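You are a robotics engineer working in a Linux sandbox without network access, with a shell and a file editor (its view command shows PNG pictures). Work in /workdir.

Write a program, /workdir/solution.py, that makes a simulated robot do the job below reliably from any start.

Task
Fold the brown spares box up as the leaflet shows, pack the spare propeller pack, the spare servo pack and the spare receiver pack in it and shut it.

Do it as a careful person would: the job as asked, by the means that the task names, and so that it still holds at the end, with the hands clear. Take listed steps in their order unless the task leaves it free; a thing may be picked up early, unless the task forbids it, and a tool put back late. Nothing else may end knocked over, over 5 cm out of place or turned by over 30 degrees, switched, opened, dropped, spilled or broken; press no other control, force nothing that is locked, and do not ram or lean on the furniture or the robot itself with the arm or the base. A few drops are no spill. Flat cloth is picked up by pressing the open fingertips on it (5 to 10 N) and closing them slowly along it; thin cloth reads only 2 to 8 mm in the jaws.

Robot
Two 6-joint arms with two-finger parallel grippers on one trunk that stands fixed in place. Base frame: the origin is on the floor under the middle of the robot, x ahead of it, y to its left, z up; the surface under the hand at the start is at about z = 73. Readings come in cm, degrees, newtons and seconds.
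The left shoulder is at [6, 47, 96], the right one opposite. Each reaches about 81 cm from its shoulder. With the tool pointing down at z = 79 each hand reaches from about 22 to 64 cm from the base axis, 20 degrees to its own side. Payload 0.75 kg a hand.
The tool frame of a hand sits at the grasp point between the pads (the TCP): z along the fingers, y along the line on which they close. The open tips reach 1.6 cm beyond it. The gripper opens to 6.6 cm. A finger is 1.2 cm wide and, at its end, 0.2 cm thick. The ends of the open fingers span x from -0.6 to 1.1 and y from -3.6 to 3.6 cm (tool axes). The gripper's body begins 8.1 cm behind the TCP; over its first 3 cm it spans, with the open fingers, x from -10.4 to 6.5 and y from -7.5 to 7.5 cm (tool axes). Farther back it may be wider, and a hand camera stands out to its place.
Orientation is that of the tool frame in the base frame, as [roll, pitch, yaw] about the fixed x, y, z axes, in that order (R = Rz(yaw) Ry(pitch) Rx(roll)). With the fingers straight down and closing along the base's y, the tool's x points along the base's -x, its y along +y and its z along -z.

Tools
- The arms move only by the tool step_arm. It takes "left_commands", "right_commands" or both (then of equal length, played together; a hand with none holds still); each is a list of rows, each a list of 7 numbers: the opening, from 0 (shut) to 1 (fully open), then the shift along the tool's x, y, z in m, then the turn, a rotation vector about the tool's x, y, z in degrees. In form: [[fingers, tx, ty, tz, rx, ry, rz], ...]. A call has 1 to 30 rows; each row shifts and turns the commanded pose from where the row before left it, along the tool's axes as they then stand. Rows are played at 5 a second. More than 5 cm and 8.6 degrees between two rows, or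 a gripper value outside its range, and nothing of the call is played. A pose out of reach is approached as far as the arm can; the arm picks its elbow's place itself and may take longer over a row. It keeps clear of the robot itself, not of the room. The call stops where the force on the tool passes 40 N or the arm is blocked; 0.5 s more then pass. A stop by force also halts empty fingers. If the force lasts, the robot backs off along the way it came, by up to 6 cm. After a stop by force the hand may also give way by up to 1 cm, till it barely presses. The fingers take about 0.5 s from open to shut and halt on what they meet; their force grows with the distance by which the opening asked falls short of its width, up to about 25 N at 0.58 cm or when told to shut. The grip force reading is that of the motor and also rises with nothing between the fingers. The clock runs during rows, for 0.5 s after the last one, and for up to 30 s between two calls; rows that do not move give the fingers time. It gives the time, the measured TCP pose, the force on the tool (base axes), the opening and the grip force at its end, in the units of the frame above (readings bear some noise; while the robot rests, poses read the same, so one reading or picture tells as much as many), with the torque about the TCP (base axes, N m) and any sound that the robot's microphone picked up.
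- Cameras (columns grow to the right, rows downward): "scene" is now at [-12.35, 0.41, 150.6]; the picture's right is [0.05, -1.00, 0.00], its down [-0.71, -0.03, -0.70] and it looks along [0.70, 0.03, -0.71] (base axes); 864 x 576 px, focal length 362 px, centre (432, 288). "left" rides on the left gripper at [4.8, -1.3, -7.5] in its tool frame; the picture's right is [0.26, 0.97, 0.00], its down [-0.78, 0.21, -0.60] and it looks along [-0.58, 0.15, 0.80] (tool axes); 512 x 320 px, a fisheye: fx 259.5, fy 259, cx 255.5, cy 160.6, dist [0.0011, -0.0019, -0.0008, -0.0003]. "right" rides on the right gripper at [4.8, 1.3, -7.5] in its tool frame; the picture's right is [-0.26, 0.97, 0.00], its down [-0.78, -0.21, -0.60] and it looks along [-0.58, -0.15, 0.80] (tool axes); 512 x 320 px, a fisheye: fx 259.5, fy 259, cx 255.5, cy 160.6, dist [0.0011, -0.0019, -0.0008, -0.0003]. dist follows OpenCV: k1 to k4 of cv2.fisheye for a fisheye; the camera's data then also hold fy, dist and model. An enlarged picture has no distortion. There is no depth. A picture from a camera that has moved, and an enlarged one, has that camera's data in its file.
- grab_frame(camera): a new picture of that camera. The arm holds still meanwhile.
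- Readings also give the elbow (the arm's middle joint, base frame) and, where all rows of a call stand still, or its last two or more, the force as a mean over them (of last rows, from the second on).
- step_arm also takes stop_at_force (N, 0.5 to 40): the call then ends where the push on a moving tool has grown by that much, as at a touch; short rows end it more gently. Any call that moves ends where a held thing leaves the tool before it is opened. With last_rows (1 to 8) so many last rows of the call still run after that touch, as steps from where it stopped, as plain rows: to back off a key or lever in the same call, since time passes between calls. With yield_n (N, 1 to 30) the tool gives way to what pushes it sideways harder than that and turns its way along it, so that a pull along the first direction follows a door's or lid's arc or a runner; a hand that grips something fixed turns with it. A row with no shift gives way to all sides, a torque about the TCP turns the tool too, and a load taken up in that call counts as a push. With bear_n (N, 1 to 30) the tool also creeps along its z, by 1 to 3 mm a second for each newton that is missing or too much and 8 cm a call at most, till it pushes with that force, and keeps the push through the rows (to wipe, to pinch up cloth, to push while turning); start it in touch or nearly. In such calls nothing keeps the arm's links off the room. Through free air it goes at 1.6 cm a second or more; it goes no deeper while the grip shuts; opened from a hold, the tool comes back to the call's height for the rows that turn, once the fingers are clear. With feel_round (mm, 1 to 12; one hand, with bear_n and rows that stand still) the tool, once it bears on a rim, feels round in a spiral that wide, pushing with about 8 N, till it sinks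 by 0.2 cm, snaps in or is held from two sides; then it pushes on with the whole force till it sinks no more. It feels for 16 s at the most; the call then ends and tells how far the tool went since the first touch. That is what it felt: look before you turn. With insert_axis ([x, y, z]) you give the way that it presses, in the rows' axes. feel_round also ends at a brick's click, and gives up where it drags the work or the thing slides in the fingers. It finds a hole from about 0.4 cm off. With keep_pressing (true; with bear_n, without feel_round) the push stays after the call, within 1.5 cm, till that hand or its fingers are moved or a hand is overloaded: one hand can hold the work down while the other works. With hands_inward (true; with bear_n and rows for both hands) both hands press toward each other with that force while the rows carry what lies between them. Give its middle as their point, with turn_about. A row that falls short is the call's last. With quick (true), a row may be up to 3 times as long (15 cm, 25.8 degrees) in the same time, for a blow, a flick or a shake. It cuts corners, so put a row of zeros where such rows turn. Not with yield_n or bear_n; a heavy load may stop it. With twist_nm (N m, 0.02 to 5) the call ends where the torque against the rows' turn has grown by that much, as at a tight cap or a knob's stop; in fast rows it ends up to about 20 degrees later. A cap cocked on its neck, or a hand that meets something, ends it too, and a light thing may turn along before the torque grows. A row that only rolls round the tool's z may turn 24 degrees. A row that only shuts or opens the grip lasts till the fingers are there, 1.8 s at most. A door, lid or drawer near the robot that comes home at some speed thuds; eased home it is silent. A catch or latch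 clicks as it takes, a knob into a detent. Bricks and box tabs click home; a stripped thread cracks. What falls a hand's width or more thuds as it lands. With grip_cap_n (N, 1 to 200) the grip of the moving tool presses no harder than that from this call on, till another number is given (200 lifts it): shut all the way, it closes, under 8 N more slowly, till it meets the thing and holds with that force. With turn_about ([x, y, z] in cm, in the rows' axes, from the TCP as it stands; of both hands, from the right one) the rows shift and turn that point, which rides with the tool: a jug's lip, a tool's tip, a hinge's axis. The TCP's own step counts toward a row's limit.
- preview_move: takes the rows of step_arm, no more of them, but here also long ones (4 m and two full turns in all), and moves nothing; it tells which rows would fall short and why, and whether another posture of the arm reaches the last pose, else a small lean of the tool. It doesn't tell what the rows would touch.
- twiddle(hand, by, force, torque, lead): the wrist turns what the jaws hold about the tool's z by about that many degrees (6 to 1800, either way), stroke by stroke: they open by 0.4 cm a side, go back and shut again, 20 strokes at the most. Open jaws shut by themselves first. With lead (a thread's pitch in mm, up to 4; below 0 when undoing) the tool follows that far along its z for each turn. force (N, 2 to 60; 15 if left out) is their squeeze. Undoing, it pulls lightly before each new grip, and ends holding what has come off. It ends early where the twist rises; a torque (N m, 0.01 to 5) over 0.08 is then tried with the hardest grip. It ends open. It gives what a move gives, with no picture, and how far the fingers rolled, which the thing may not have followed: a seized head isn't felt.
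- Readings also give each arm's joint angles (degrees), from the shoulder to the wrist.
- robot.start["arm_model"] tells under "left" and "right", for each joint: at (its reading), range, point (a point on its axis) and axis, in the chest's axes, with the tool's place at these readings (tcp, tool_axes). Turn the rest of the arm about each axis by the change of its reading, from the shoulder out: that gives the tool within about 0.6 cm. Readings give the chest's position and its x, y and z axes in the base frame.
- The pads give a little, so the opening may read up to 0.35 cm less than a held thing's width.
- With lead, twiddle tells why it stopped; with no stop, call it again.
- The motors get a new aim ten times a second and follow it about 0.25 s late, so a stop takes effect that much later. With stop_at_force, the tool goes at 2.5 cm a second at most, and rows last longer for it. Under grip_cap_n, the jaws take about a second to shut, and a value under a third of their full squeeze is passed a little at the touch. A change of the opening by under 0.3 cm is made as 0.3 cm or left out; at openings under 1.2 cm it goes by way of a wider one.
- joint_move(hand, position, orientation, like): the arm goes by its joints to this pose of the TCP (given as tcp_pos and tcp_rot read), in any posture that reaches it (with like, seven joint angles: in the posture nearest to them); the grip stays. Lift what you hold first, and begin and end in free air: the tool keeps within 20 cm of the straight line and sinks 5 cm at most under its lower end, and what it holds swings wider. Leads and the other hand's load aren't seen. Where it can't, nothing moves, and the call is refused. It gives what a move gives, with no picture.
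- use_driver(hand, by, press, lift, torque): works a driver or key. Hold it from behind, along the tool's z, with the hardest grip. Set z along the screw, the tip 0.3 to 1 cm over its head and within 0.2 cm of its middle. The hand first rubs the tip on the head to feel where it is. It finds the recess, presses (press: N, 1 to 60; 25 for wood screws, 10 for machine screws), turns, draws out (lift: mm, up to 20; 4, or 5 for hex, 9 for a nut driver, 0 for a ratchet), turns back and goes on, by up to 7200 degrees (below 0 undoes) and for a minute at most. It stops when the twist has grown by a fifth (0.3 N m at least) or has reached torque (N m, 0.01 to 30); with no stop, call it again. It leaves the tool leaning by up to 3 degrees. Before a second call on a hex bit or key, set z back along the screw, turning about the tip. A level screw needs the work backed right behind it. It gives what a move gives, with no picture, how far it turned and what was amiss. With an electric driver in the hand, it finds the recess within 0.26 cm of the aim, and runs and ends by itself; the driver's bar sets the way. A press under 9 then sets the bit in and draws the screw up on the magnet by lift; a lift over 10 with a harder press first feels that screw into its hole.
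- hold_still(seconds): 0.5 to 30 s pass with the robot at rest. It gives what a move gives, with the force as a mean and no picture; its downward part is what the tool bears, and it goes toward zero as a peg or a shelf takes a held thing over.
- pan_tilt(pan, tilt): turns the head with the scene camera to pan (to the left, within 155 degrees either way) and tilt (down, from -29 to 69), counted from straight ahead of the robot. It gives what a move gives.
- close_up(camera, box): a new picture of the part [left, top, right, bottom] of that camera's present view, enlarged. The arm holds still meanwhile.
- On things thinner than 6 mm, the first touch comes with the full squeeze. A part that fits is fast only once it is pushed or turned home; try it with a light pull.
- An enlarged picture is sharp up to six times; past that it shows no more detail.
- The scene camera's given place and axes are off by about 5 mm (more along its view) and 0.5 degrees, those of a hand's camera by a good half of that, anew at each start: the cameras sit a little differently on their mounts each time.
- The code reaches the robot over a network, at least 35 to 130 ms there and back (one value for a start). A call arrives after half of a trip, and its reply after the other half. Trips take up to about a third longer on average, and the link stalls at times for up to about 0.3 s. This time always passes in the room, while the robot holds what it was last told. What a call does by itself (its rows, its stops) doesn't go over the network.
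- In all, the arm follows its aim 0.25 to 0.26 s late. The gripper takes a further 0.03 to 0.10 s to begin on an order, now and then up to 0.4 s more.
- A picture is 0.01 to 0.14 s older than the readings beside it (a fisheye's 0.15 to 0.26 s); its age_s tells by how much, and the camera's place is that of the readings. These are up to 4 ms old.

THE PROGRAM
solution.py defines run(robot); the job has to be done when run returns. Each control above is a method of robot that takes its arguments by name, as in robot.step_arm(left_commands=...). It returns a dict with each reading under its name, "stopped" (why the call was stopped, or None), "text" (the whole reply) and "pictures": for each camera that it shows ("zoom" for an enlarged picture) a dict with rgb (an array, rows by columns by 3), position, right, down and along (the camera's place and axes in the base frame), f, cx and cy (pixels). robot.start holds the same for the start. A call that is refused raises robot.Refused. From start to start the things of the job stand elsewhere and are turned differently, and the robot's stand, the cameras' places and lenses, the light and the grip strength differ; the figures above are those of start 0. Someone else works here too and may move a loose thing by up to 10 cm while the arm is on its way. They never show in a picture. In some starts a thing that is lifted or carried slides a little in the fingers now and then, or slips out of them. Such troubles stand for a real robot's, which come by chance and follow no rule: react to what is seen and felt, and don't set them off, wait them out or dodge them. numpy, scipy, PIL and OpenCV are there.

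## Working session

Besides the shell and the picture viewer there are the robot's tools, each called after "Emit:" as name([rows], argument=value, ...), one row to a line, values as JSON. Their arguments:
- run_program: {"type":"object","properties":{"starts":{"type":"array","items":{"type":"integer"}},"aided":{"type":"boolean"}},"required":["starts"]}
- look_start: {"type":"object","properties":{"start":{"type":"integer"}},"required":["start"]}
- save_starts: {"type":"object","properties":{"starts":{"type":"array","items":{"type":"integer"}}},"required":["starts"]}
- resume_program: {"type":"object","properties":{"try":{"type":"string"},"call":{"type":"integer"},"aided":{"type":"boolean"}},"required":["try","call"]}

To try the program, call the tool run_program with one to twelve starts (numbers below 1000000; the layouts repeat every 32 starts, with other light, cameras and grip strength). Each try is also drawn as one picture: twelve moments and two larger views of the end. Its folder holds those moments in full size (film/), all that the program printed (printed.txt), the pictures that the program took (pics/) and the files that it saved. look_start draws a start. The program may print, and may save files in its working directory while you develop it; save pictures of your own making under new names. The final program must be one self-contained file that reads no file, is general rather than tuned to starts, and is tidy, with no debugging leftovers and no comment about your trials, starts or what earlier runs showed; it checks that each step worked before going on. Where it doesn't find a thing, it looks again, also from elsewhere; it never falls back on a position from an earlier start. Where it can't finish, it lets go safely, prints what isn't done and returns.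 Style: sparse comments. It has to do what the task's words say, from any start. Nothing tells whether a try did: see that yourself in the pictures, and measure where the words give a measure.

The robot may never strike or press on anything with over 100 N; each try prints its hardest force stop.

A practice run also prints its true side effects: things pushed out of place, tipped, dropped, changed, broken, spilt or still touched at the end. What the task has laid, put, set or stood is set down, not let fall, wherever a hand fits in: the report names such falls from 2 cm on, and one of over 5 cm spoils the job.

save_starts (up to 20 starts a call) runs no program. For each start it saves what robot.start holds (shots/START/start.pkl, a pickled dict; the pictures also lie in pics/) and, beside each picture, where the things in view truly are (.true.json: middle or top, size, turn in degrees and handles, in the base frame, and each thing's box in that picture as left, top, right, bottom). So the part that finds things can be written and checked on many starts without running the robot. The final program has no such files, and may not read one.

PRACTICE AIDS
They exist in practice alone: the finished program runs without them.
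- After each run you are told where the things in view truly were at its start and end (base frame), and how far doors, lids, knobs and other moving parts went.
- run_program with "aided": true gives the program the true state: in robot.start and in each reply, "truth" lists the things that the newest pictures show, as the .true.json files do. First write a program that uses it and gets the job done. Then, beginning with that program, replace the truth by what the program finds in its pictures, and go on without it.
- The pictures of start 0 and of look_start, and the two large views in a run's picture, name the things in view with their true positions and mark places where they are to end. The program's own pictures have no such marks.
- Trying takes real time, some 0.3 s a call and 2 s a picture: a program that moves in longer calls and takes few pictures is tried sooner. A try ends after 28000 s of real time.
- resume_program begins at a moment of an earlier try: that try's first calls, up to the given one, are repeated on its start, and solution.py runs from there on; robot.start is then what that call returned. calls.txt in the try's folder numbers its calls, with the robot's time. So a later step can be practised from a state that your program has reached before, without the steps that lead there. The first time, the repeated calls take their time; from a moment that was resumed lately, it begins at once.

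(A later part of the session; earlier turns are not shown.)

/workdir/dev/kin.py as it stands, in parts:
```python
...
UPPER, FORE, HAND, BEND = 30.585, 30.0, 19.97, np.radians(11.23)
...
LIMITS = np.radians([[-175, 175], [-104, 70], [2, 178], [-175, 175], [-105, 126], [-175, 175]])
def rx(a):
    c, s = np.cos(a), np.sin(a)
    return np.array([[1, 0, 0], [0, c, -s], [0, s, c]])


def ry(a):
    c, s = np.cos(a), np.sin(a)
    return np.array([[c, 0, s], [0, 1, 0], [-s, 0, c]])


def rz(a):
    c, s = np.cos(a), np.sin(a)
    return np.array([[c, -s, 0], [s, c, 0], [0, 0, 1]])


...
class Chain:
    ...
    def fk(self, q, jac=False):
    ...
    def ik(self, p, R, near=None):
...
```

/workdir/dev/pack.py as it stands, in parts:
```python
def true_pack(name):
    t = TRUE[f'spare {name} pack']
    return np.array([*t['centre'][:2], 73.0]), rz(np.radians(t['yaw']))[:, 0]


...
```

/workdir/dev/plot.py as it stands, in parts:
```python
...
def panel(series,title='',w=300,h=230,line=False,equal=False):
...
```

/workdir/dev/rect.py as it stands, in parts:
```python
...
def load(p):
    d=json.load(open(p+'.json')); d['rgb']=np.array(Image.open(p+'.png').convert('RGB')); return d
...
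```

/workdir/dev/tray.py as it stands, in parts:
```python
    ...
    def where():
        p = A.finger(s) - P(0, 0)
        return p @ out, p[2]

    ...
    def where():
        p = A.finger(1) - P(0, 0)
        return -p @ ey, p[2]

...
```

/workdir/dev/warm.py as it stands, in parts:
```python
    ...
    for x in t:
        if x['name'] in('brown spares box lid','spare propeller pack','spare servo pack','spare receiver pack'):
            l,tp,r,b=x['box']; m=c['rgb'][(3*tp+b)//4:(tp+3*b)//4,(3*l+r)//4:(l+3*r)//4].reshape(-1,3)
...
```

```bash
cd /workdir; mkdir -p src; cp dev/kin.py src/a_kin.py; cat > src/b_motion.py <<'E'


TIP, JAW, OPEN = np.array([0.25, 0, 1.6]), 3.3, 6.6
STIFF = np.array([72, 225, 240, 58, 85, 20])
UP, NONE = np.array([0, 0, 1.]), np.zeros(3)


class Stuck(Exception):
    pass


def unit(v):
    return np.asarray(v, float) / np.linalg.norm(v)


def tan(degrees):
    return np.tan(np.radians(degrees))


def sincos(degrees):
    return np.sin(np.radians(degrees)), np.cos(np.radians(degrees))


def spin(axis, degrees):
    return Rot.from_rotvec(unit(axis) * np.radians(degrees)).as_matrix()


def tool(along, across):
    z = unit(along)
    y = unit(np.asarray(across, float) - z * (z @ across))
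    return np.c_[np.cross(y, z), y, z]


def turn_between(A, B):
    return Rot.from_matrix(A.T @ B).as_rotvec()


class Hand:
    """Plans in true fingertip poses; commands allow for joint offsets, sag, friction and a wanted push."""

    def __init__(self, side, name):
        self.side, self.name = side, name
        self.chain = Chain([6, 47 * side, 96])
        self.signs = np.array([-side, 1, 1, -side, 1, -side])
        self.fix = np.zeros(12)  # camera shift and turn, then joint offsets
        self.cmd = self.tip = self.R = self.q = None
        self.lead, self.force, self.grip = np.zeros(6), NONE, 1.0

    def corrected(self, q, p, R, fix):
        (p0, R0), (p1, R1) = self.chain.fk(q), self.chain.fk(q + np.radians(fix[6:]))
        return p1 + R1 @ R0.T @ (p - p0), R1 @ R0.T @ R

    def joints(self, tip, R, near=None):
        q = self.chain.ik(tip - R @ TIP, R, near)
        if q is None:
            raise Stuck(f'the {self.name} hand cannot reach {np.round(tip)}')
        return q - np.radians(self.fix[6:])

    def finger(self, which):
        return self.at + self.facing[:, 1] * which * self.gap / 2

    def sag(self, q):
        _, R, J = self.chain.fk(q, True)
        lever = J[2] + np.cross(J[3:].T, -12 * R[:, 2])[:, 2]
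        return np.radians(lever * [0, 0.025, 0.016, 0.1, 0.06, 0]), lever, R, J

    def command(self, q, force):
        sag, lever, R, J = self.sag(q)
        band = np.radians([0.27, 0.014 * abs(lever[1]), 0.34, 0.12, 0.15, 0.12])
        self.lead = np.clip(self.lead + 4 * (q - self.q), -band, band)
        self.q = q
        aim = q + sag + self.lead + (J[:3] + np.cross(J[3:].T, R @ TIP).T).T @ force / 100 / STIFF
        if (aim < LIMITS[:, 0]).any() or (aim > LIMITS[:, 1]).any():
            raise Stuck(f'the {self.name} arm is at the end of a joint')
        return self.chain.fk(aim)

    def restart(self, q, tip, R):
        self.q, self.tip, self.R, self.lead, self.force = q, tip, R, np.zeros(6), NONE
        self.cmd = self.command(q, NONE)

    def rows(self, path):
        out = []
        for w in path:
            R, force, grip = w.get('R', self.R), w.get('force', self.force), w.get('grip', self.grip)
            tip = w.get('tip', self.tip) - R[:, 1] * w.get('finger', 0) * JAW * grip
            t0, R0, f0, g0 = self.tip, self.R, self.force, self.grip
            turn = turn_between(R0, R)
            n = max(np.linalg.norm(tip - t0) * 5 / w.get('speed', 10), np.degrees(np.linalg.norm(turn)) / 6.5,
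                    np.linalg.norm(force - f0) / 3, w.get('rows', 1))
            for s in np.linspace(0, 1, int(np.ceil(n - 1e-6)) + 1)[1:]:
                q = self.joints(t0 + (tip - t0) * s, R0 @ Rot.from_rotvec(turn * s).as_matrix(), self.q)
                out.append((g0 + (grip - g0) * s, *self.command(q, f0 + (force - f0) * s)))
            self.tip, self.R, self.force, self.grip = tip, R, force, grip
        return out


def relative_rows(start, poses, flip):
    rows, (p0, R0) = [], start
    for grip, p, R in poses:
        step, turn = p - p0, turn_between(R0, R)
        m = int(np.ceil(max(np.linalg.norm(step) / 4.8, np.degrees(np.linalg.norm(turn)) / 8.4, 1e-6)))
        for _ in range(m):
            shift, roll = flip @ R0.T @ step / m / 100, flip[1, 1] * flip @ np.degrees(turn / m)
            rows.append([float(v) for v in (np.clip(grip, 0, 1), *shift, *roll)])
            R0 = R0 @ Rot.from_rotvec(turn / m).as_matrix()
        p0 = p
    return rows


class Rig:
    """Hand A works at the front of the box, B at the lid. With mirrored, left and right swap."""

    def __init__(self, robot, reply, mirrored=False):
        self.robot, self.clicks = robot, 0
        self.flip = np.diag([1., -1 if mirrored else 1, 1])
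        self.hands = self.A, self.B = [Hand(side, 'left' if side * self.flip[1, 1] > 0 else 'right') for side in (1, -1)]
        self.head = np.zeros(6)
        self.read(reply)
        self.sync()

    def call(self, control, **arguments):
        try:
            reply = getattr(self.robot, control)(**arguments)
        except self.robot.Refused as refusal:
            raise Stuck(f'{control} was refused: {refusal}') from None
        self.read(reply)
        return reply

    def read(self, reply):
        self.last, M = reply, self.flip
        self.clicks += reply['text'].count('click')
        for h in self.hands:
            if h.name + '_tcp_pos' in reply:
                h.now = np.radians(np.delete(reply[h.name + '_joint angles'], 2)) * h.signs
                R = M @ Rot.from_euler('xyz', reply[h.name + '_tcp_rot'], degrees=True).as_matrix() @ M
                p, h.facing = h.corrected(h.now, M @ reply[h.name + '_tcp_pos'], R, h.fix)
                h.at, h.gap = p + h.facing @ TIP, reply[h.name + '_finger_gap']
                h.felt = M @ reply.get(h.name + '_mean force', reply[h.name + '_wrist_force'])

    def sync(self):
        self.read(dict(self.last, text=''))
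        for h in self.hands:
            h.restart(h.now, h.at, h.facing)

    def jump(self, h, tip, R, finger=0, **_):
        tip = tip - R[:, 1] * finger * JAW
        h.restart(h.joints(tip, R), tip, R)
        (p, R), M = h.cmd, self.flip
        reply = self.call('joint_move', hand=h.name, position=(M @ p).tolist(), orientation=Rot.from_matrix(M @ R @ M).as_euler('xyz', degrees=True).tolist(),
                          like=np.insert(np.degrees(h.q) * h.signs, 2, 0).tolist())
        if reply['stopped']:
            raise Stuck(reply['stopped'])

    def move(self, a=(), b=()):
        poses = {h: h.rows(path) for h, path in zip(self.hands, (a, b)) if len(path) or h.force.any()}
        n = max(map(len, poses.values()))
        for h, p in poses.items():
            p += [p[-1] if p else (h.grip, *h.cmd)] * (n - len(p))
        k = 0
        while k < n:
            for size in range(min(30, n - k), 0, -1):
                rows = {h: relative_rows(h.cmd, p[k:k + size], self.flip) for h, p in poses.items()}
                count = max(map(len, rows.values()))
                if count <= 30:
                    break
            reply = self.call('step_arm', **{h.name + '_commands': r + [[r[-1][0]] + [0] * 6] * (count - len(r)) for h, r in rows.items()})
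            stopped = reply['stopped'] or next((line for line in reply['text'].splitlines() if 'out of reach' in line), '')
            if 'left the tool' in stopped:
                for h in poses:
                    h.cmd = h.chain.fk(h.now + h.sag(h.now)[0])
                k += max(1, min(size, int(re.search(r'row (\d+)', stopped)[1])) - 1)
            elif stopped:
                raise Stuck(stopped)
            else:
                k += size
                for h, p in poses.items():
                    h.cmd = p[k - 1][1:]

    def go(self, h, path, other=()):
        self.move(*((path, other) if h is self.A else (other, path)))
E
cat > src/c_blank.py <<'E'


TABLE, CARD = 73.0, 0.3


def blank_panels():
    """name: (parent, a point of the crease, its axis, outline), in the flat blank's axes: x to the right, y to the lid."""
    X, Y = np.eye(3)[:2]

    def both(*half):
        return [*half, *((-x, y) for x, y in half[::-1])]
    panels = {
        'base': (None, None, None, both((8.65, -9.15), (8.65, 9.15))),
        'front': ('base', (0, -9.15), -X, both((8.8, -13.85), (8.8, -9.15))),
        'top': ('front', (0, -13.85), -X, both((8.5, -14.55), (8.5, -13.85))),
        'inner': ('top', (0, -14.55), -X, both((3.15, -19.15), (3.3, -19.45), (6.3, -19.45), (6.45, -19.15), (8.1, -19.15), (8.4, -14.55))),
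        'back': ('base', (0, 9.15), X, both((8.65, 9.15), (8.65, 13.85))),
        'lid': ('back', (0, 13.85), X, both((8.25, 13.85), (8.25, 31.15))),
        'flap': ('lid', (0, 31.15), X, both((7.7, 31.15), (6.55, 34.9)))}
    for s in (1, -1):
        for name, parent, point, axis, outline in (
                ('side', 'base', (8.65, 0), -s * Y, [(8.65, -8.85), (13.4, -8.85), (13.4, 8.8), (8.65, 8.8)]),
                ('front ear', ('side', s), (0, -8.85), -X, [(8.9, -14.92), (12.1, -14.92), (13.15, -12.9), (13.15, -8.85), (8.9, -8.85)]),
                ('back ear', ('side', s), (0, 8.8), X, [(9, 8.8), (13.17, 8.8), (13.17, 12.25), (12.15, 14.15), (9, 14.15)]),
                ('wing', 'lid', (8.25, 0), -s * Y, [(8.25, 14.45), (9.05, 14.6), (9.85, 15.15), (10.95, 16.45), (12.1, 18.6), (12.1, 28.9), (8.25, 30.3)])):
            panels[name, s] = (parent, (point[0] * s, point[1]), axis, [(x * s, y) for x, y in outline[::s]])
    return panels


def rim_samples(step=.55):
    rows = []
    for k, outline in enumerate(OUTLINES):
        for a, b in zip(outline, np.roll(outline, -1, 0)):
            length, t = np.linalg.norm(b - a), unit(b - a)
            n = round(length / step) if length > .5 else 0
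            rows += [(k, *(a + (b - a) * (i + .5) / n), CARD / 2, *t, 0, t[1], -t[0], 0, 0, 0, 1) for i in range(n)]
    rows = np.array(rows)
    return rows[:, 0].astype(int), rows[:, 1:].reshape(-1, 4, 3)


PANELS = blank_panels()
NAMES = list(PANELS)
OUTLINES = [np.array(panel[3], float) for panel in PANELS.values()]
RIM_PANEL, RIM = rim_samples()  # for each sample: point, tangent, outward normal, face normal


def shape_of(pose, angles):
    """Each panel's turn and shift, for the base at pose (x, y, yaw) and the creases at these angles."""
    placed = {'base': (rz(np.radians(pose[2])), np.array([pose[0], pose[1], TABLE]))}
    for name in NAMES[1:]:
        parent, point, axis, _ = PANELS[name]
        R, t = placed[parent]
        S, c = (rx(np.radians(angles.get(name, 0)) * axis[0]) if axis[0] else ry(np.radians(angles.get(name, 0)) * axis[1])), np.array([*point, CARD / 2])
        placed[name] = (R @ S, t + R @ (c - S @ c))
    return [np.array(part) for part in zip(*placed.values())]


def points(shape, panel, local):
    return np.einsum('nij,nj->ni', shape[0][panel], local) + shape[1][panel]


def corners(shape):
    return [np.c_[outline, np.full(len(outline), CARD / 2)] @ R.T + t for outline, R, t in zip(OUTLINES, *shape)]


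def inside(outline, xy):
    (xa, ya), (xb, yb) = outline.T[..., None], np.roll(outline, -1, 0).T[..., None]
    x, y = xy.T
    return (((ya > y) != (yb > y)) & (x < xa + (y - ya) * (xb - xa) / (yb - ya + 1e-12))).sum(0) % 2 == 1


def cast(shape, eye, X):
    """How far beyond X each ray from the eye first meets card."""
    far = np.linalg.norm(X - eye, axis=1)
    depth = np.full(len(X), np.inf)
    for outline, R, t in zip(OUTLINES, *shape):
        o, d = (eye - t) @ R, (X - eye) @ R / far[:, None]
        for z in (0, CARD / 2, CARD):
            s = (z - o[2]) / (d[:, 2] + 1e-12)
            xy = o[:2] + d[:, :2] * s[:, None]
            near = np.flatnonzero((s > 0) & (s < depth) & (xy > outline.min(0)).all(1) & (xy < outline.max(0)).all(1))
            near = near[inside(outline, xy[near])]
            depth[near] = s[near]
    return depth - far
E
cat > src/d_see.py <<'E'


def block(*spans):
    return np.stack(np.meshgrid(*spans), -1).reshape(-1, 3).astype(float)


def arm_parts(h, fingers_only=False):
    """Convex parts of an arm as it stands."""
    levels = [block((x0, x1), (0, y), [z]) for z, x0, x1, y in ((1.6, -.3, .8, .25), (-1.5, -1.4, 1.8, 1.3), (-4.6, -2.6, 3.1, 2.7), (-7.3, -2.6, 3.1, 2.7))]
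    parts = [(np.vstack(levels[k:k + 2]) + [0, h.gap / 2, 0]) * [1, s, 1] for k in range(3) for s in (1, -1)]
    if not fingers_only:
        parts += [block((-4.3, 2.3), (-7.5, 7.5), (-7.3, -11)), block((-11, 1.5), (-2.5, 2.5), (-9.5, -14)),
                  block((2, 6.5), (-2.6, 2.6), (-6.4, -10)), block((-3, 3), (-3, 3), (-11, -23))]
    parts = [h.at + (part - TIP) @ h.facing.T for part in parts]
    if not fingers_only:
        forearm = rz(h.now[0]) @ ry(h.now[1] + h.now[2] - np.pi / 2)
        parts.append(h.at - h.facing[:, 2] * (HAND + TIP[2]) + block((-FORE - 3, 0), (-4, 4), (-4, 4)) @ forearm.T)
    return parts


class View:
    def __init__(self, rig, picture, hand=None):
        self.rgb = rgb = picture['rgb'].astype(np.float32)
        self.size, grey = np.array(rgb.shape[1::-1]), rgb.mean(2)
        self.yellow = cv2.GaussianBlur(rgb[..., :2].min(2) - rgb[..., 2], (0, 0), .8)
        self.card = self.yellow + cv2.GaussianBlur(grey, (0, 0), .8) / 4
        self.light = cv2.GaussianBlur(np.log(grey + 12), (0, 0), .8)
        self.f = np.array([picture['f'], picture.get('fy', picture['f'])])
        self.c, self.dist = np.array([picture['cx'], picture['cy']]), picture.get('dist')
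        axes = Rot.from_matrix(np.c_[picture['right'], picture['down'], picture['along']]).as_matrix()
        self.read = rig.flip @ picture['position'], rig.flip @ axes
        self.hand, self.q = hand, hand and hand.now
        self.place(hand.fix if hand else rig.head)
        self.hidden = np.zeros(grey.shape, np.uint8)
        for h in rig.hands:
            for part in arm_parts(h, h is hand):
                if h is hand or ((part - self.p) @ self.R[:, 2]).max() > 0:
                    hull = cv2.convexHull(np.clip(self.project(part), -3000, 3000).astype(np.int32))
                    cv2.polylines(cv2.fillConvexPoly(self.hidden, hull, 1), [hull], True, 1, 12)

    def place(self, fix):
        p, R = self.hand.corrected(self.q, *self.read, fix) if self.hand else self.read
        self.p, self.R = p + R @ fix[:3], R @ Rot.from_rotvec(fix[3:6], degrees=True).as_matrix()

    def project(self, X):
        v = (X - self.p) @ self.R
        if self.dist is None:
            return v[..., :2] / np.maximum(v[..., 2:], 1e-3) * self.f + self.c
        r = np.linalg.norm(v[..., :2], axis=-1, keepdims=True) + 1e-9
        t = np.arctan2(r, v[..., 2:])
        t = t * (1 + sum(k * np.minimum(t, 1.5) ** (2 * i + 2) for i, k in enumerate(self.dist)))
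        return v[..., :2] / r * t * self.f + self.c

    def sample(self, image, uv):
        flat = uv.reshape(len(uv), -1, 2).astype(np.float32)
        values = cv2.remap(image, flat[..., 0], flat[..., 1], cv2.INTER_LINEAR, borderMode=cv2.BORDER_REPLICATE)
        return values.reshape(uv.shape[:-1] + image.shape[2:])

    def shows(self, uv):
        k = np.clip(uv, 0, self.size - 1).astype(int)
        return ((uv > 3) & (uv < self.size - 4)).all(-1) & (self.hidden[k[..., 1], k[..., 0]] == 0)


class Edges:
    """Finds the card's rim in a view, within reach (cm) of where the shape puts it.

    Against the table it shows as a step in colour, against other card as the dashed line of the cut flutes."""

    def __init__(self, shape, view, reach, panels=None):
        i = np.arange(len(RIM)) if panels is None else np.flatnonzero(np.isin(RIM_PANEL, panels))
        X = points(shape, RIM_PANEL[i], RIM[i, 0])
        i, X = (part[view.shows(view.project(X))] for part in (i, X))
        T, N, F = np.einsum('nij,nkj->kni', shape[0][RIM_PANEL[i]], RIM[i, 1:])
        ray = (X - view.p) / np.linalg.norm(X - view.p, axis=1)[:, None]
        cut = -(N * ray).sum(1)
        face = np.sign(cut * (F * ray).sum(1))[:, None]
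        out = np.cross(T, ray)
        out *= np.sign((out * (N + face * F)).sum(1))[:, None] / np.linalg.norm(out, axis=1)[:, None]
        depth = cast(shape, view.p, np.vstack([X + face * F * CARD / 2 + out * d for d in (.03, .2, .45)])).reshape(3, -1)
        dashed = np.isfinite(depth[1])
        local = RIM[i, 0] + face * ~dashed[:, None] * UP * CARD / 2
        X = points(shape, RIM_PANEL[i], local)
        uv = view.project(X)
        t = (view.project(X + .1 * T) - uv) * 10
        n = t[:, ::-1] * [1, -1] / np.linalg.norm(t, axis=1)[:, None]
        scale = ((view.project(X + .1 * out) - uv) * n).sum(1) * 10
        n, scale = n * np.sign(scale)[:, None], np.abs(scale)
        keep = (depth[:2] > .25).all(0) & np.where(dashed, cut * CARD * scale > 2, np.isinf(depth[2]))
        i, local, uv, t, n, scale, dashed = (part[keep] for part in (i, local, uv, t, n, scale, dashed))
        step = n * np.maximum(reach * scale / 8, .5)[:, None]
        offset, found = self.search(view, uv, step, t, dashed) if len(i) else (np.zeros(0), np.zeros(0, bool))
        goal = uv + step * offset[:, None]
        self.view, self.expected, self.seen = view, RIM_PANEL[i], found & view.shows(goal)
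        self.panel, self.local, self.goal, self.normal = (part[self.seen] for part in (RIM_PANEL[i], local, goal, n / scale[:, None]))
        self.uv, self.dashed, self.index = uv, dashed, i

    @staticmethod
    def search(view, uv, step, t, dashed):
        k = np.arange(-11, 12)
        patch = uv[:, None, None] + step[:, None, None] * k[:, None, None] + t[:, None, None] * np.linspace(-.4, .4, 9)[:, None]
        card, rough = view.sample(view.card, patch).max(2), view.sample(view.light, patch).std(2)
        drop = (card[:, :-4] + card[:, 1:-3] - card[:, 3:-1] - card[:, 4:]) / 2
        ridge = (rough[:, 1:-3] + rough[:, 2:-2] + rough[:, 3:-1]) / 3 - rough.min(1)[:, None]
        strength, k = np.where(dashed[:, None], ridge / .12, drop / 11), k[2:-2]
        best = (strength * (1 - .4 * (k / 9) ** 2))[:, 1:-1].argmax(1) + 1
        a, b, c = (strength[np.arange(len(uv)), best + j] for j in (-1, 0, 1))
        return k[best] + np.clip((a - c) / (2 * np.minimum(a - 2 * b + c, -1e-3)), -1, 1), (b > 1) & (b > .95 * np.maximum(a, c))

    def errors(self, shape):
        return ((self.view.project(points(shape, self.panel, self.local)) - self.goal) * self.normal).sum(1)


def solve(residual, x, spread, rounds=4):
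    """Gauss-Newton with a robust loss, and a prior of that spread around zero."""
    for _ in range(rounds):
        r = residual(x)
        J = np.array([residual(x + d) - r for d in np.diag(spread * 1e-3)]).T * 1e3
        w = 1 / (1 + r * r)
        x = x - np.linalg.solve(J.T @ (J * w[:, None]) + np.eye(len(x)), J.T @ (w * r) + x / spread) * spread
    return x


CELL = .5
GRID = np.stack([*np.meshgrid(np.arange(10, 85, CELL), np.arange(-65, 65, CELL), indexing='ij')], -1)


def from_above(view, image):
    uv = view.project(np.dstack([GRID, np.full(GRID.shape[:2], TABLE)]))
    return view.sample(image, uv), view.shows(uv)


def fill(canvas, xy, origin):
    return cv2.fillPoly(canvas, [np.round((xy[:, :2] - origin)[:, ::-1] / CELL * 8).astype(np.int32)], 1, shift=3)


class Box:
    def __init__(self):
        self.pose, self.angles = np.array([42., 0, 180]), dict.fromkeys(NAMES[1:], 0.)

    def frame(self):
        R, c = rz(np.radians(self.pose[2])), np.array([*self.pose[:2], TABLE])
        return (lambda x, y, z=0: c + R @ [x, y, z]), R[:, 0], R[:, 1]

    def shape(self):
        return shape_of(self.pose, self.angles)

    def sweep(self, view):
        """Tries the silhouette all over the table."""
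        yellow, shown = from_above(view, view.yellow)
        votes = np.where(shown, np.where(yellow > 22, 1, -1), 0).astype(np.float32)
        best, centre = -np.inf, self.pose[:2]
        for yaw in range(0, 360, 3):
            stamp = np.zeros((181, 181), np.float32)
            for X in corners(shape_of([*centre, yaw], self.angles)):
                fill(stamp, view.p + (X - view.p) * (view.p[2] - TABLE) / (view.p[2] - X[:, 2:]), centre - 90 * CELL)
            _, score, _, (col, row) = cv2.minMaxLoc(cv2.filter2D(votes, -1, stamp, borderType=cv2.BORDER_CONSTANT))
            if score > best:
                best, self.pose = score, np.array([*GRID[row, col], yaw])

    def scan(self, views, name, low, high):
        """Tries a crease at all angles from low to high."""
        moved = [k for k, n in enumerate(NAMES) if name in (n, PANELS[n][0])]
        angles = np.arange(low, high + .1, 1.5 if name in ('back', 'lid') else 3)

        def score(angle):
            shape = shape_of(self.pose, {**self.angles, name: angle})
            found = [Edges(shape, view, .3, moved) for view in views]
            return sum(np.exp(-(e.errors(shape) / .25) ** 2).sum() - .3 * len(e.seen) for e in found)
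        self.angles[name] = max(angles, key=score)

    def fit(self, views, reaches=(.8, .4, .25)):
        """Fits the pose and all bent creases, and tells what share of the rim lies where it should."""
        free = [name for name, angle in self.angles.items() if angle]
        pose, angles = self.pose, np.array([self.angles[name] for name in free])
        x, spread = np.zeros(3 + len(free)), np.array([1, 1, 3] + [3.] * len(free))

        def shape(x):
            return shape_of(pose + x[:3], dict(zip(free, angles + x[3:])))

        def residual(x):
            trial = shape(x)
            return np.concatenate([e.errors(trial) for e in found]) / (reach / 3)
        for reach in reaches:
            found = [Edges(shape(x), view, reach) for view in views]
            x = solve(residual, x, spread, 3)
        self.pose = pose + x[:3]
        self.angles.update(zip(free, angles + x[3:]))
        self.found = found
        return (np.abs(residual(x)) < 2).sum() / max(40, sum(len(e.seen) for e in found))


def register(shape, view):
    """The rim in a hand's picture whose camera may be several degrees off, or None."""
    x = view.hand.fix[:6]

    def residual(x):
        view.place(np.r_[x, view.hand.fix[6:]])
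        return edges.errors(shape) / (reach / 4)
    for reach in (3, 2.5, 1.5, .8, .4, .25, .25):
        view.place(np.r_[x, view.hand.fix[6:]])
        edges = Edges(shape, view, reach)
        x = solve(residual, x, np.array([1.5, 1.5, 1.5, 4, 4, 4]), 3)
    good = (np.abs(residual(x)) < 2).sum()
    return edges if good > max(50, .65 * len(edges.seen)) else None


def adjust(rig, box, found):
    """Fits the joint offsets, the cameras' mounts and the blank's pose to the rim as all the pictures show it."""
    pose, (A, B) = box.pose, rig.hands

    def residual(x):
        shape, fixes = shape_of(pose + x[:3], {}), {None: x[3:9], A: x[9:21], B: x[21:]}
        for e in found:
            e.view.place(fixes[e.view.hand])
        return np.concatenate([e.errors(shape) for e in found]) / width
    x = np.r_[0, 0, 0, rig.head, A.fix, B.fix]
    spread = np.r_[1, 1, 2, [.6] * 6, ([.25] * 6 + [1.5] * 3 + [4] * 3) * 2]
    for width in (.6, .2):
        x = solve(residual, x, spread)
    box.pose, rig.head, A.fix, B.fix = pose + x[:3], x[3:9], x[9:21], x[21:]
    return np.median(np.abs(residual(x))) * width
E
cat > dev/lib2.py <<'E'
import pickle, json, glob, sys, time
for f in sorted(glob.glob('/workdir/src/[a-d]_*.py')):
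    exec(compile(open(f).read(), f, 'exec'))
from PIL import Image
np.set_printoptions(suppress=True, linewidth=170, precision=2)
def sheet(ims, cols, name='/tmp/m.png', scale=1):
    h, w = max(i.shape[0] for i in ims), max(i.shape[1] for i in ims)
    ims = [np.pad(i, ((0, h - i.shape[0]), (0, w - i.shape[1]), (0, 0))) for i in ims]
    ims = ims + [np.zeros_like(ims[0])] * (-len(ims) % cols)
    im = np.vstack([np.hstack(ims[k:k + cols]) for k in range(0, len(ims), cols)])
    Image.fromarray(cv2.resize(im, None, fx=scale, fy=scale, interpolation=cv2.INTER_AREA)).save(name)
def draw(e):
    im = e.view.rgb.astype(np.uint8).copy()
    im[e.view.hidden > 0, 2] = 110
    for p, ok, d in zip(e.uv, e.seen, e.dashed):
        cv2.circle(im, tuple(np.round(p).astype(int).tolist()), 1, ((0, 255, 255) if d else (0, 255, 0)) if ok else (255, 0, 0), -1)
    return im
def truth_of(k):
    T = {}
    for c in ('left', 'right', 'scene'):
        T.update({x['name']: x for x in list(json.load(open(f'/workdir/shots/{k}/pics/000_{c}.true.json')).values())[1]})
    return T
def true_pose(T):
    b = T['brown spares box']
    return np.array([*b['centre'][:2], b['yaw'] % 360])
E
cat > /tmp/t1.py <<'E'
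exec(open('/workdir/dev/lib2.py').read())
ims=[];E=[]
for k in range(32):
    s=pickle.load(open(f'shots/{k}/start.pkl','rb'))
    rig=Rig(None,s); v=View(rig,s['pictures']['scene']); box=Box()
    t=time.time(); box.sweep(v); t1=time.time(); p=box.pose; q=box.fit([v],(1.5,.8,.5))
    tp=true_pose(truth_of(k))
    E.append([*(p-tp),*(box.pose-tp),q])
    if k<4: ims.append(draw(box.found[0])[150:400,200:700])
print(abs(np.array(E)).max(0), np.array(E)[:,-1].min(), t1-t, time.time()-t1)
for run in ('057_start1','057_start2'):
    data=pickle.load(open(f'runs/{run}/cal.pkl','rb'))
    tp=true_pose({x['name']:x for x in data[0]['truth']})
    for sel in (slice(0,20),slice(0,8),slice(8,16),slice(12,20)):
        rig=Rig(None,data[-1]['reply']); rig.B.at=rig.B.at+[0,-50,0]
        v=View(rig,data[0]['pic']); box=Box(); box.sweep(v); box.fit([v],(1.5,.8,.4,.25))
        found=list(box.found); t=time.time()
        for d in data[1:21][sel]+data[21:][sel]:
            rig.read(d['reply']); h=rig.hands[d['kind']=='right']
            e=register(box.shape(),View(rig,d['pic'],h))
            if e: found.append(e)
            if sel.stop==8 and e and len(ims)<12: ims.append(draw(e))
        m=adjust(rig,box,found)
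        print(run,len(found),round(m,3),'box',box.pose-tp,'head',rig.head,round(time.time()-t,1)); print('  ',rig.A.fix,rig.B.fix)
sheet(ims,4)
E
python3 /tmp/t1.py
```

```text
[1.5  1.3  2.   1.28 1.5  1.   0.99] 0.6941176470588235 2.1160006523132324 0.06434488296508789
057_start1 39 0.027 box [-0.25  0.05 -0.23] head [-0.14  1.04 -0.12  0.43 -0.44 -0.16] 8.9
   [-0.01  0.12 -0.1  -0.19  0.    0.01 -1.16  0.26 -0.2   3.24  0.49  0.11] [ 0.18 -0.31 -0.02  0.05  0.15  0.11  0.5  -0.04 -0.18 -0.83  0.94  2.61]
057_start1 17 0.026 box [-0.26  0.13 -0.15] head [-0.16  1.04 -0.12  0.43 -0.48 -0.22] 3.3
   [-0.02  0.15 -0.17 -0.23  0.01  0.01 -1.12  0.3  -0.14  3.24  0.46  0.06] [ 0.18 -0.29 -0.03 -0.02  0.15  0.1   0.58  0.17 -0.43 -0.83  0.97  2.61]
057_start1 15 0.02 box [-0.23  0.02 -0.29] head [-0.16  1.03 -0.11  0.43 -0.41 -0.12] 3.3
   [-0.07  0.14 -0.11 -0.14  0.08  0.07 -1.19  0.27 -0.24  3.26  0.5   0.12] [ 0.14 -0.27  0.01  0.19  0.24  0.18  0.41 -0.2   0.02 -0.76  0.82  2.53]
057_start1 17 0.021 box [-0.17  0.08 -0.13] head [-0.1   0.97 -0.07  0.44 -0.48 -0.25] 3.1
   [-0.03  0.13 -0.02 -0.07  0.04  0.03 -1.1   0.14 -0.13  3.23  0.47  0.07] [ 0.17 -0.29  0.    0.12  0.18  0.13  0.44  0.03 -0.32 -0.89  0.96  2.52]
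057_start2 37 0.03 box [0.39 0.3  0.41] head [ 0.17  0.33  0.61  0.52 -0.07 -0.15] 7.8
   [-0.02 -0.01 -0.27  0.03  0.02  0.02  0.09 -0.    0.15  1.5   0.01 -0.01] [-0.26 -0.19  0.06 -0.01  0.03  0.09  0.06  0.1  -0.06  1.15 -2.08  5.81]
057_start2 17 0.024 box [0.35 0.35 0.57] head [ 0.22  0.34  0.59  0.52 -0.14 -0.28] 3.2
   [-0.03 -0.03 -0.24  0.04  0.02  0.03  0.18 -0.19  0.44  1.44 -0.12  0.01] [-0.22 -0.22  0.05  0.02 -0.03  0.04  0.02  0.08 -0.07  1.24 -2.13  5.54]
057_start2 14 0.028 box [0.34 0.27 0.28] head [ 0.11  0.37  0.57  0.51 -0.01 -0.04] 3.0
   [-0.07 -0.02 -0.24  0.03  0.06  0.05  0.01 -0.06  0.21  1.46 -0.01  0.05] [-0.26 -0.14 -0.01 -0.07  0.05  0.1   0.18  0.32 -0.24  1.07 -1.95  6.13]
057_start2 14 0.025 box [0.34 0.3  0.52] head [ 0.22  0.35  0.58  0.51 -0.11 -0.24] 3.1
   [-0.   -0.02 -0.17  0.12  0.01  0.01  0.07 -0.21  0.31  1.47  0.02 -0.09] [-0.26 -0.21 -0.02 -0.04  0.04  0.09  0.12  0.26 -0.26  1.1  -1.96  5.78]
```

View /tmp/m.png

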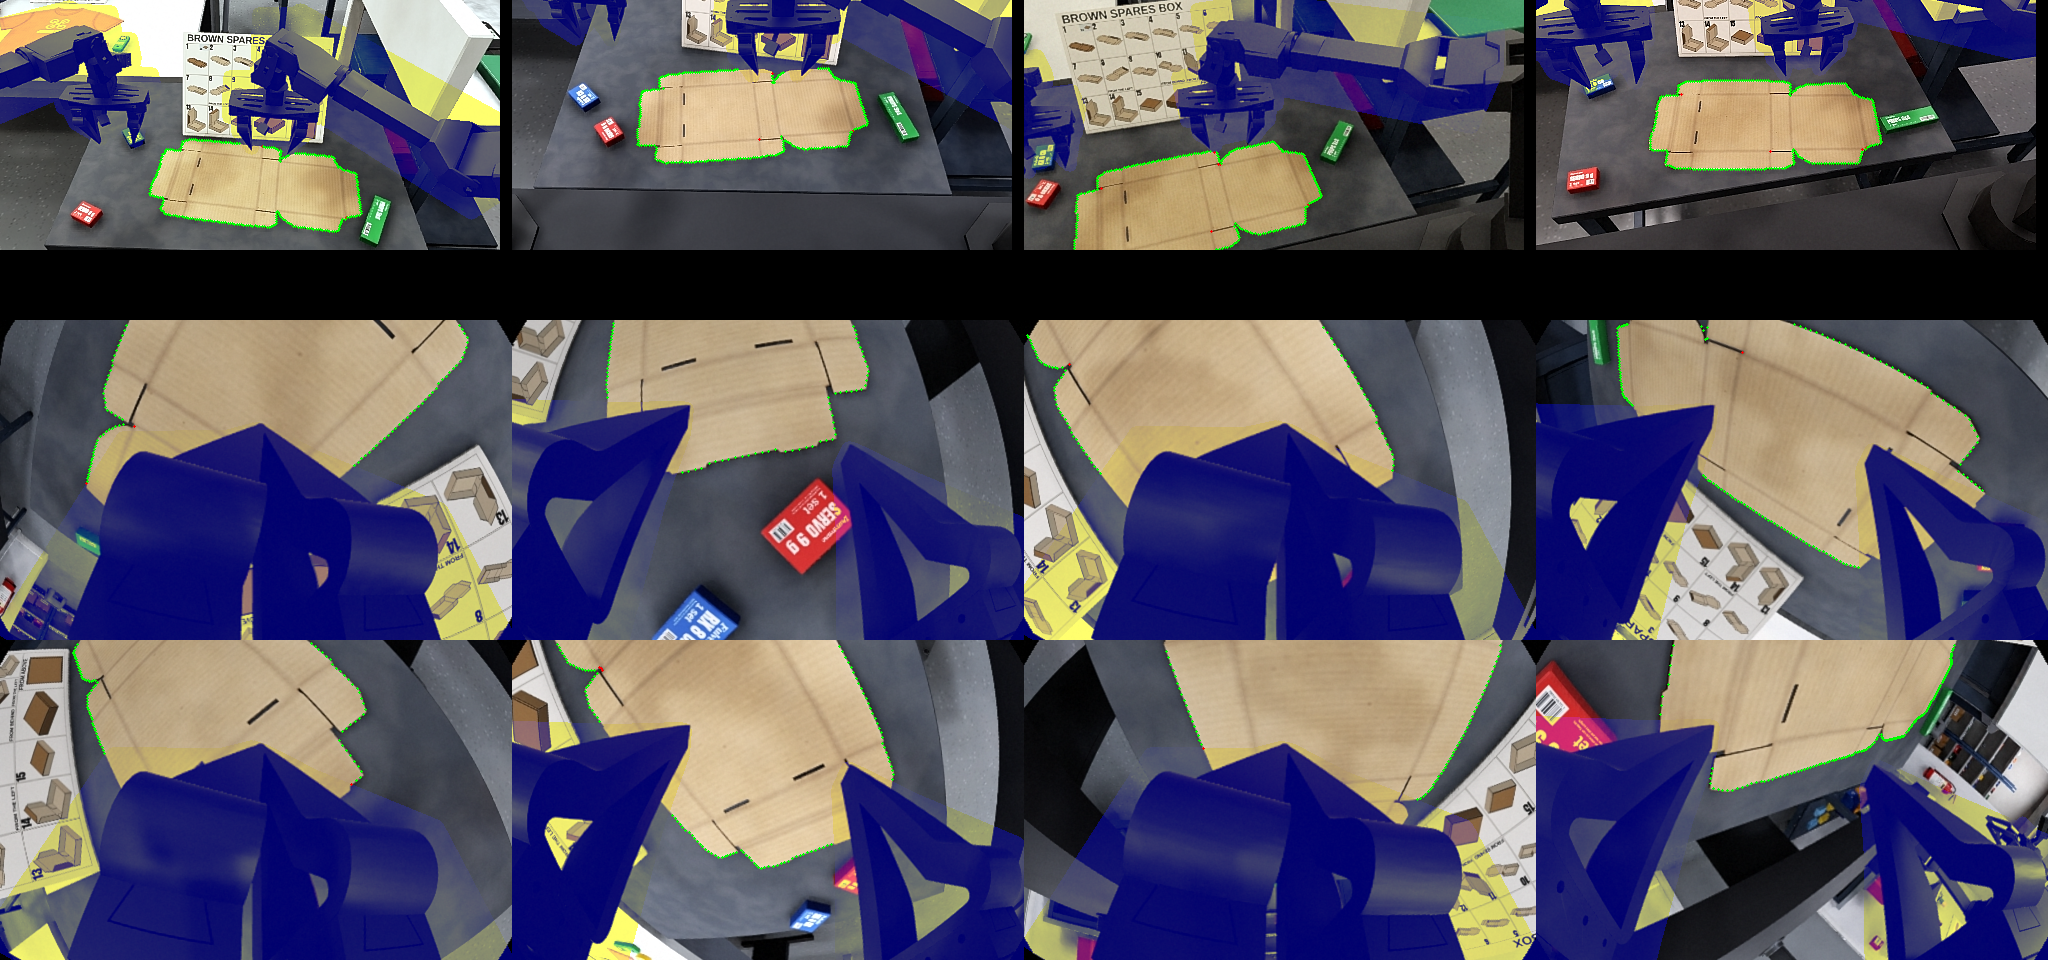

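```bash
cd /workdir; cat > /tmp/t2.py <<'E'
exec(open('/workdir/dev/lib2.py').read())
def corrected(self, q, p, R, fix):
    (p0, R0), (p1, R1) = self.chain.fk(q), self.chain.fk(q + np.radians(fix[6:12]))
    if len(fix) > 12:
        _,_,J=self.chain.fk(q,True)
        A=rz(q[0]); 
        p1 = p1 + fix[12:15] + A @ ry(q[1] + BEND)[:,2]*fix[15] + A @ ry(q[1]+q[2]-np.pi/2)[:,0]*fix[16]
        S=Rot.from_rotvec([fix[17],fix[18],0],degrees=True).as_matrix(); p1=self.chain.s+S@(p1-self.chain.s); R1=S@R1
    return p1 + R1 @ R0.T @ (p - p0), R1 @ R0.T @ R
Hand.corrected=corrected
for run in ('057_start1','057_start2'):
    data=pickle.load(open(f'runs/{run}/cal.pkl','rb'))
    tp=true_pose({x['name']:x for x in data[0]['truth']})
    rig=Rig(None,data[-1]['reply']); rig.B.at=rig.B.at+[0,-50,0]
    v=View(rig,data[0]['pic']); box=Box(); box.sweep(v); box.fit([v],(1.5,.8,.4,.25))
    found=list(box.found)
    for d in data[1:]:
        rig.read(d['reply']); h=rig.hands[d['kind']=='right']
        e=register(box.shape(),View(rig,d['pic'],h))
        if e: found.append(e)
    A,B=rig.hands; adjust(rig,box,found)
    for name,ex,bx in (('none',[1e-4]*7,1),('fixbox',[1e-4]*7,1e-3),('base',[.4]*3+[1e-4]*4,1),('base fixbox',[.4]*3+[1e-4]*4,1e-3),('links',[1e-4]*3+[.3,.3,1e-4,1e-4],1),('tilt',[1e-4]*5+[1,1],1),('all',[.4]*3+[.3,.3,1,1],1)):
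        def residual(x):
            shape, fixes = shape_of(tp + x[:3], {}), {None: x[3:9], A: x[9:28], B: x[28:]}
            for e in found: e.view.place(fixes[e.view.hand])
            return np.concatenate([e.errors(shape) for e in found]) / width
        x=np.r_[0,0,0,rig.head,A.fix,[0]*7,B.fix,[0]*7]; spread=np.r_[bx,bx,2,[.6]*6,([.25]*6+[1.5]*3+[4]*3+ex)*2]
        for width in (.6,.2): x=solve(residual,x,spread,3)
        print(run,name,round(np.log1p(residual(x)**2).sum()),'box',x[:3],'head',x[3:6],'A',x[9:12],x[21:28],'B',x[28:31],x[40:])
E
python3 /tmp/t2.py
```

```text
057_start1 none 248 box [-0.25  0.05 -0.23] head [-0.14  1.04 -0.12] A [-0.01  0.12 -0.1 ] [ 0. -0. -0.  0.  0.  0.  0.] B [ 0.18 -0.31 -0.02] [ 0.  0. -0.  0.  0.  0.  0.]
057_start1 fixbox 288 box [-0.    0.   -0.34] head [-0.19  0.86  0.01] A [-0.04  0.12 -0.08] [ 0. -0.  0.  0.  0.  0. -0.] B [ 0.17 -0.3  -0.03] [ 0.  0. -0.  0.  0.  0.  0.]
057_start1 base 229 box [-0.04 -0.03 -0.31] head [-0.14  0.89 -0.  ] A [-0.    0.15 -0.16] [ 0.19 -0.15 -0.09 -0.    0.    0.   -0.  ] B [ 0.16 -0.27 -0.09] [ 0.14  0.09 -0.21  0.   -0.    0.    0.  ]
057_start1 base fixbox 229 box [-0.  -0.  -0.3] head [-0.16  0.86  0.02] A [-0.    0.15 -0.16] [ 0.22 -0.13 -0.09 -0.    0.    0.   -0.  ] B [ 0.16 -0.27 -0.09] [ 0.18  0.11 -0.21  0.   -0.    0.    0.  ]
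057_start1 links 235 box [-0.15 -0.01 -0.28] head [-0.14  0.97 -0.07] A [-0.02  0.08 -0.06] [ 0.   -0.    0.    0.1   0.13  0.   -0.  ] B [ 0.17 -0.31 -0.02] [ 0.    0.   -0.   -0.02  0.07  0.    0.  ]
057_start1 tilt 225 box [-0.2   0.18 -0.16] head [-0.2   1.   -0.09] A [-0.01  0.12 -0.1 ] [ 0.   -0.   -0.    0.    0.    0.2   0.14] B [ 0.15 -0.28 -0.04] [ 0.    0.   -0.    0.    0.    0.32 -0.21]
057_start1 all 206 box [ 0.    0.02 -0.31] head [-0.18  0.86  0.02] A [-0.02  0.13 -0.13] [ 0.18 -0.19  0.01  0.01  0.05  0.27  0.21] B [ 0.15 -0.27 -0.09] [ 0.13  0.1  -0.13  0.01  0.01  0.12 -0.03]
057_start2 none 286 box [0.39 0.3  0.41] head [0.17 0.33 0.61] A [-0.02 -0.01 -0.27] [ 0.  0. -0. -0.  0. -0.  0.] B [-0.26 -0.19  0.06] [-0. -0.  0. -0. -0. -0. -0.]
057_start2 fixbox 494 box [0.   0.   0.15] head [0.23 0.62 0.36] A [-0.01 -0.01 -0.22] [-0.  0. -0. -0.  0. -0.  0.] B [-0.25 -0.14 -0.02] [-0. -0. -0. -0. -0. -0.  0.]
057_start2 base 246 box [0.28 0.27 0.37] head [0.17 0.41 0.54] A [-0.01 -0.   -0.24] [ 0.05  0.18 -0.11  0.    0.   -0.    0.  ] B [-0.25 -0.25  0.16] [-0.08 -0.15  0.15 -0.    0.    0.    0.  ]
057_start2 base fixbox 247 box [0.   0.   0.27] head [0.3  0.61 0.36] A [-0.01 -0.   -0.23] [-0.14 -0.02 -0.11  0.    0.   -0.    0.  ] B [-0.25 -0.25  0.16] [-0.45 -0.36  0.15 -0.    0.    0.    0.  ]
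057_start2 links 270 box [0.35 0.26 0.38] head [0.18 0.36 0.58] A [ 0.    0.03 -0.3 ] [ 0.    0.    0.   -0.1   0.05 -0.    0.  ] B [-0.26 -0.16  0.04] [-0.   -0.    0.   -0.11 -0.09 -0.   -0.  ]
057_start2 tilt 264 box [0.33 0.33 0.45] head [0.17 0.36 0.57] A [ 0.    0.01 -0.28] [ 0.    0.    0.   -0.   -0.    0.17  0.41] B [-0.27 -0.2   0.07] [-0.   -0.    0.   -0.   -0.   -0.06 -0.03]
057_start2 all 229 box [0.27 0.29 0.4 ] head [0.17 0.41 0.54] A [ 0.01 -0.02 -0.21] [ 0.06  0.18  0.07 -0.02  0.02  0.03  0.32] B [-0.26 -0.23  0.15] [-0.1  -0.15  0.23 -0.1   0.05  0.04 -0.05]
```

```bash
cd /workdir; python3 - <<'E'
import re
p='src/b_motion.py'; s=open(p).read()
s=s.replace("self.fix = np.zeros(12)  # camera shift and turn, then joint offsets","self.fix = np.zeros(15)  # shift and turn of the camera, joint offsets, shift of the shoulder")
s=s.replace("self.chain.fk(q + np.radians(fix[6:]))\n        return p1 + R1","self.chain.fk(q + np.radians(fix[6:12]))\n        return p1 + fix[12:] + R1")
s=s.replace("q = self.chain.ik(tip - R @ TIP, R, near)","q = self.chain.ik(tip - R @ TIP - self.fix[12:], R, near)").replace("return q - np.radians(self.fix[6:])","return q - np.radians(self.fix[6:12])")
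open(p,'w').write(s)
p='src/d_see.py'; s=open(p).read()
s=s.replace("A: x[9:21], B: x[21:]","A: x[9:24], B: x[24:]").replace("x[9:21], x[21:]","x[9:24], x[24:]").replace("([.25] * 6 + [1.5] * 3 + [4] * 3) * 2]","([.25] * 6 + [1.5] * 3 + [4] * 3 + [.25] * 3) * 2]")
s+='''

class Pack:
    def __init__(self, name, size, channel):
        self.name, self.size, self.channel, self.pose = name, np.array(size), channel, None

    def axes(self, pose=None):
        x, y, yaw = self.pose if pose is None else pose
        return np.array([x, y, TABLE]), rz(np.radians(yaw))

    def corners(self, pose=None):
        c, R = self.axes(pose)
        return c + (block((-.5, .5), (-.5, .5), (0, 1)) * self.size) @ R.T

    def find(self, view, floor=0):
        """Fits the pack to each patch of its colour, and takes the best if it matches."""
        rgb = cv2.GaussianBlur(view.rgb, (0, 0), .6)
        own, other = rgb[..., self.channel], np.delete(rgb, self.channel, 2).max(2)
        mask = (own - other > (.3, .15, .2)[self.channel] * own + 12) & (view.hidden == 0)
        _, labels, stats, middles = cv2.connectedComponentsWithStats(cv2.dilate(mask.astype(np.uint8), np.ones((5, 5))))
        turns = np.arange(24) * np.pi / 12
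        ways, best = np.array([np.cos(turns), np.sin(turns)]), (.3, None)
        for k in np.argsort(-stats[1:, 4])[:8] + 1:
            centre = view.ground(middles[k], TABLE + floor + 1.5)
            if centre is None or not (15 < centre[0] < 80 and abs(centre[1]) < 62):
                continue
            scale = view.f[0] / np.linalg.norm(centre - view.p)
            pixels = np.argwhere(mask & (labels == k))[:, ::-1]
            if not .3 < len(pixels) / scale ** 2 / self.size[:2].prod() < 2:
                continue
            support = (pixels @ ways).max(0)

            def misfit(x, yaw):
                return ((view.project(self.corners(x + [*centre[:2], yaw]) + floor * UP) @ ways).max(0) - support) / scale
            for yaw in sorted(range(0, 180, 15), key=lambda yaw: np.abs(misfit(NONE, yaw)).sum())[:3]:
                x = solve(lambda x: misfit(x, yaw) / .3, NONE, np.array([3, 3, 30.]), 6)
                best = min(best, (np.abs(misfit(x, yaw)).mean(), x + [*centre[:2], yaw]), key=lambda fit: fit[0])
        self.misfit = best[0]
        if best[1] is not None:
            self.pose = best[1]
        return best[1] is not None


def free_table(view, things):
    """The cells of the grid that are on the table and away from the leaflet, given points that lie on it."""
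    rgb, shown = from_above(view, view.rgb)
    x, y = GRID[:, 0, 0], GRID[0, :, 1]
    rows = (x > 30) & (x < 60)
    light = np.log(rgb + 12)
    steps = np.where((shown[:, 3:] & shown[:, :-3])[..., None], light[:, 3:] - light[:, :-3], 0)
    edge = np.linalg.norm(np.median(steps[rows], 0), axis=1)
    limits = []
    for s in (1, -1):
        known = (things[:, 1] * s).max()
        beyond = (y[1:-2] * s > known - 1) & (y[1:-2] * s < known + 22)
        limits.append((y[1:-2] * s)[beyond & (edge > .4 * edge[beyond].max())].min())
    white = cv2.morphologyEx(((rgb.min(2) > 130) & (from_above(view, view.yellow)[0] < 22) & shown & (GRID[..., 0] > 52)).astype(np.uint8), cv2.MORPH_OPEN, np.ones((3, 3)))
    _, labels, stats, _ = cv2.connectedComponentsWithStats(white)
    leaflet = np.isin(labels, 1 + np.flatnonzero(stats[1:, 4] > 150)) & (GRID[..., 1] < limits[0]) & (GRID[..., 1] > -limits[1])
    return (GRID[..., 1] < limits[0]) & (GRID[..., 1] > -limits[1]), leaflet, limits
'''
s=s.replace('''    def sample(self, image, uv):''','''    def ground(self, uv, z):
        """Where the ray through a pixel comes down to height z."""
        m = (uv - self.c) / self.f
        r = np.linalg.norm(m) + 1e-9
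        ray = self.R @ ([*m, 1] if self.dist is None else [*m / r * np.sin(r), np.cos(r)])
        return self.p + ray * (z - self.p[2]) / ray[2] if ray[2] < -.1 else None

    def sample(self, image, uv):''')
open(p,'w').write(s)
E
cat > /tmp/t3.py <<'E'
exec(open('/workdir/dev/lib2.py').read())
ims=[]
for k in range(32):
    s=pickle.load(open(f'shots/{k}/start.pkl','rb')); T=truth_of(k)
    rig=Rig(None,s); v=View(rig,s['pictures']['scene']); box=Box(); box.pose=true_pose(T)
    out=''; things=[np.vstack(corners(box.shape()))]
    for name,size,ch in (('servo',(6,4.5,2),0),('propeller',(13.5,4,1.8),1),('receiver',(7,4.5,2),2)):
        p=Pack(name,size,ch); t=T[f'spare {name} pack']; tp=np.array([*t['centre'][:2],t['yaw']]); things.append(p.corners(tp))
        for w in (v,View(rig,s['pictures']['left'],rig.A) if ch!=1 else View(rig,s['pictures']['right'],rig.B)):
            if p.find(w):
                d=p.pose-tp; out+=f' {np.hypot(*d[:2]):.1f}/{(d[2]+90)%180-90:3.0f}/{p.misfit:.2f}'
            else: out+='      -      '
        out+='|'
    tab,leaf,lim=free_table(v,np.vstack(things))
    print(k,out,lim,sum(lim),GRID[leaf][:,0].min() if leaf.any() else None)
E
python3 /tmp/t3.py
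```

```text
0  0.8/ -1/0.24 0.8/  1/0.10| 0.2/  1/0.24 3.0/  5/0.28|      -       2.1/  2/0.28| [np.float64(46.0), np.float64(42.5)] 88.5 65.0
1  0.7/  2/0.25      -      | 0.9/ -2/0.22      -      | 0.8/ -0/0.30 2.1/  1/0.21| [np.float64(45.5), np.float64(43.5)] 89.0 71.0
2  0.7/  4/0.16 0.7/  2/0.14| 0.5/  0/0.22      -      |      -       0.7/  0/0.24| [np.float64(42.0), np.float64(47.0)] 89.0 None
3  0.4/ -2/0.10 1.4/ -1/0.10| 0.9/  1/0.15 1.6/  0/0.09|      -            -      | [np.float64(36.0), np.float64(53.5)] 89.5 68.0
4  0.6/  2/0.12 0.9/ -1/0.12| 0.7/ -0/0.22      -      |      -       0.7/ -7/0.29| [np.float64(36.5), np.float64(52.0)] 88.5 61.0
5  1.0/  0/0.16 0.8/  1/0.07| 0.4/  2/0.22      -      | 0.9/ -1/0.11      -      | [np.float64(46.5), np.float64(43.0)] 89.5 67.5
6  0.1/  1/0.21 2.0/ -1/0.17| 0.8/  1/0.17      -      | 0.1/ -1/0.18 1.4/ -1/0.09| [np.float64(36.0), np.float64(53.5)] 89.5 66.5
7  0.7/  0/0.19 2.3/  3/0.27| 1.5/  0/0.12      -      |      -            -      | [np.float64(46.0), np.float64(43.5)] 89.5 64.5
8  1.0/ -4/0.20 1.5/  3/0.15| 1.0/ -2/0.21      -      |      -            -      | [np.float64(41.0), np.float64(47.5)] 88.5 74.5
9  0.4/ -4/0.17 1.4/  2/0.09| 0.7/ -1/0.19 1.3/ -2/0.23| 0.3/  3/0.28 1.4/  2/0.19| [np.float64(46.5), np.float64(42.5)] 89.0 67.0Traceback (most recent call last):
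  File "/tmp/t3.py", line 14, in <module>
    tab,leaf,lim=free_table(v,np.vstack(things))
                 ~~~~~~~~~~^^^^^^^^^^^^^^^^^^^^^
  File "/workdir/src/d_see.py", line 284, in free_table
    limits.append((y[1:-2] * s)[beyond & (edge > .4 * edge[beyond].max())].min())
                  ~~~~~~~~~~~~~~~~~~~~~~~~~~~~~~~~~~~~~~~~~~~~~~~~~~~~~~~~~~~~^^
    return umr_minimum(a, axis, None, out, keepdims, initial, where)
ValueError: zero-size array to reduction operation minimum which has no identity
```

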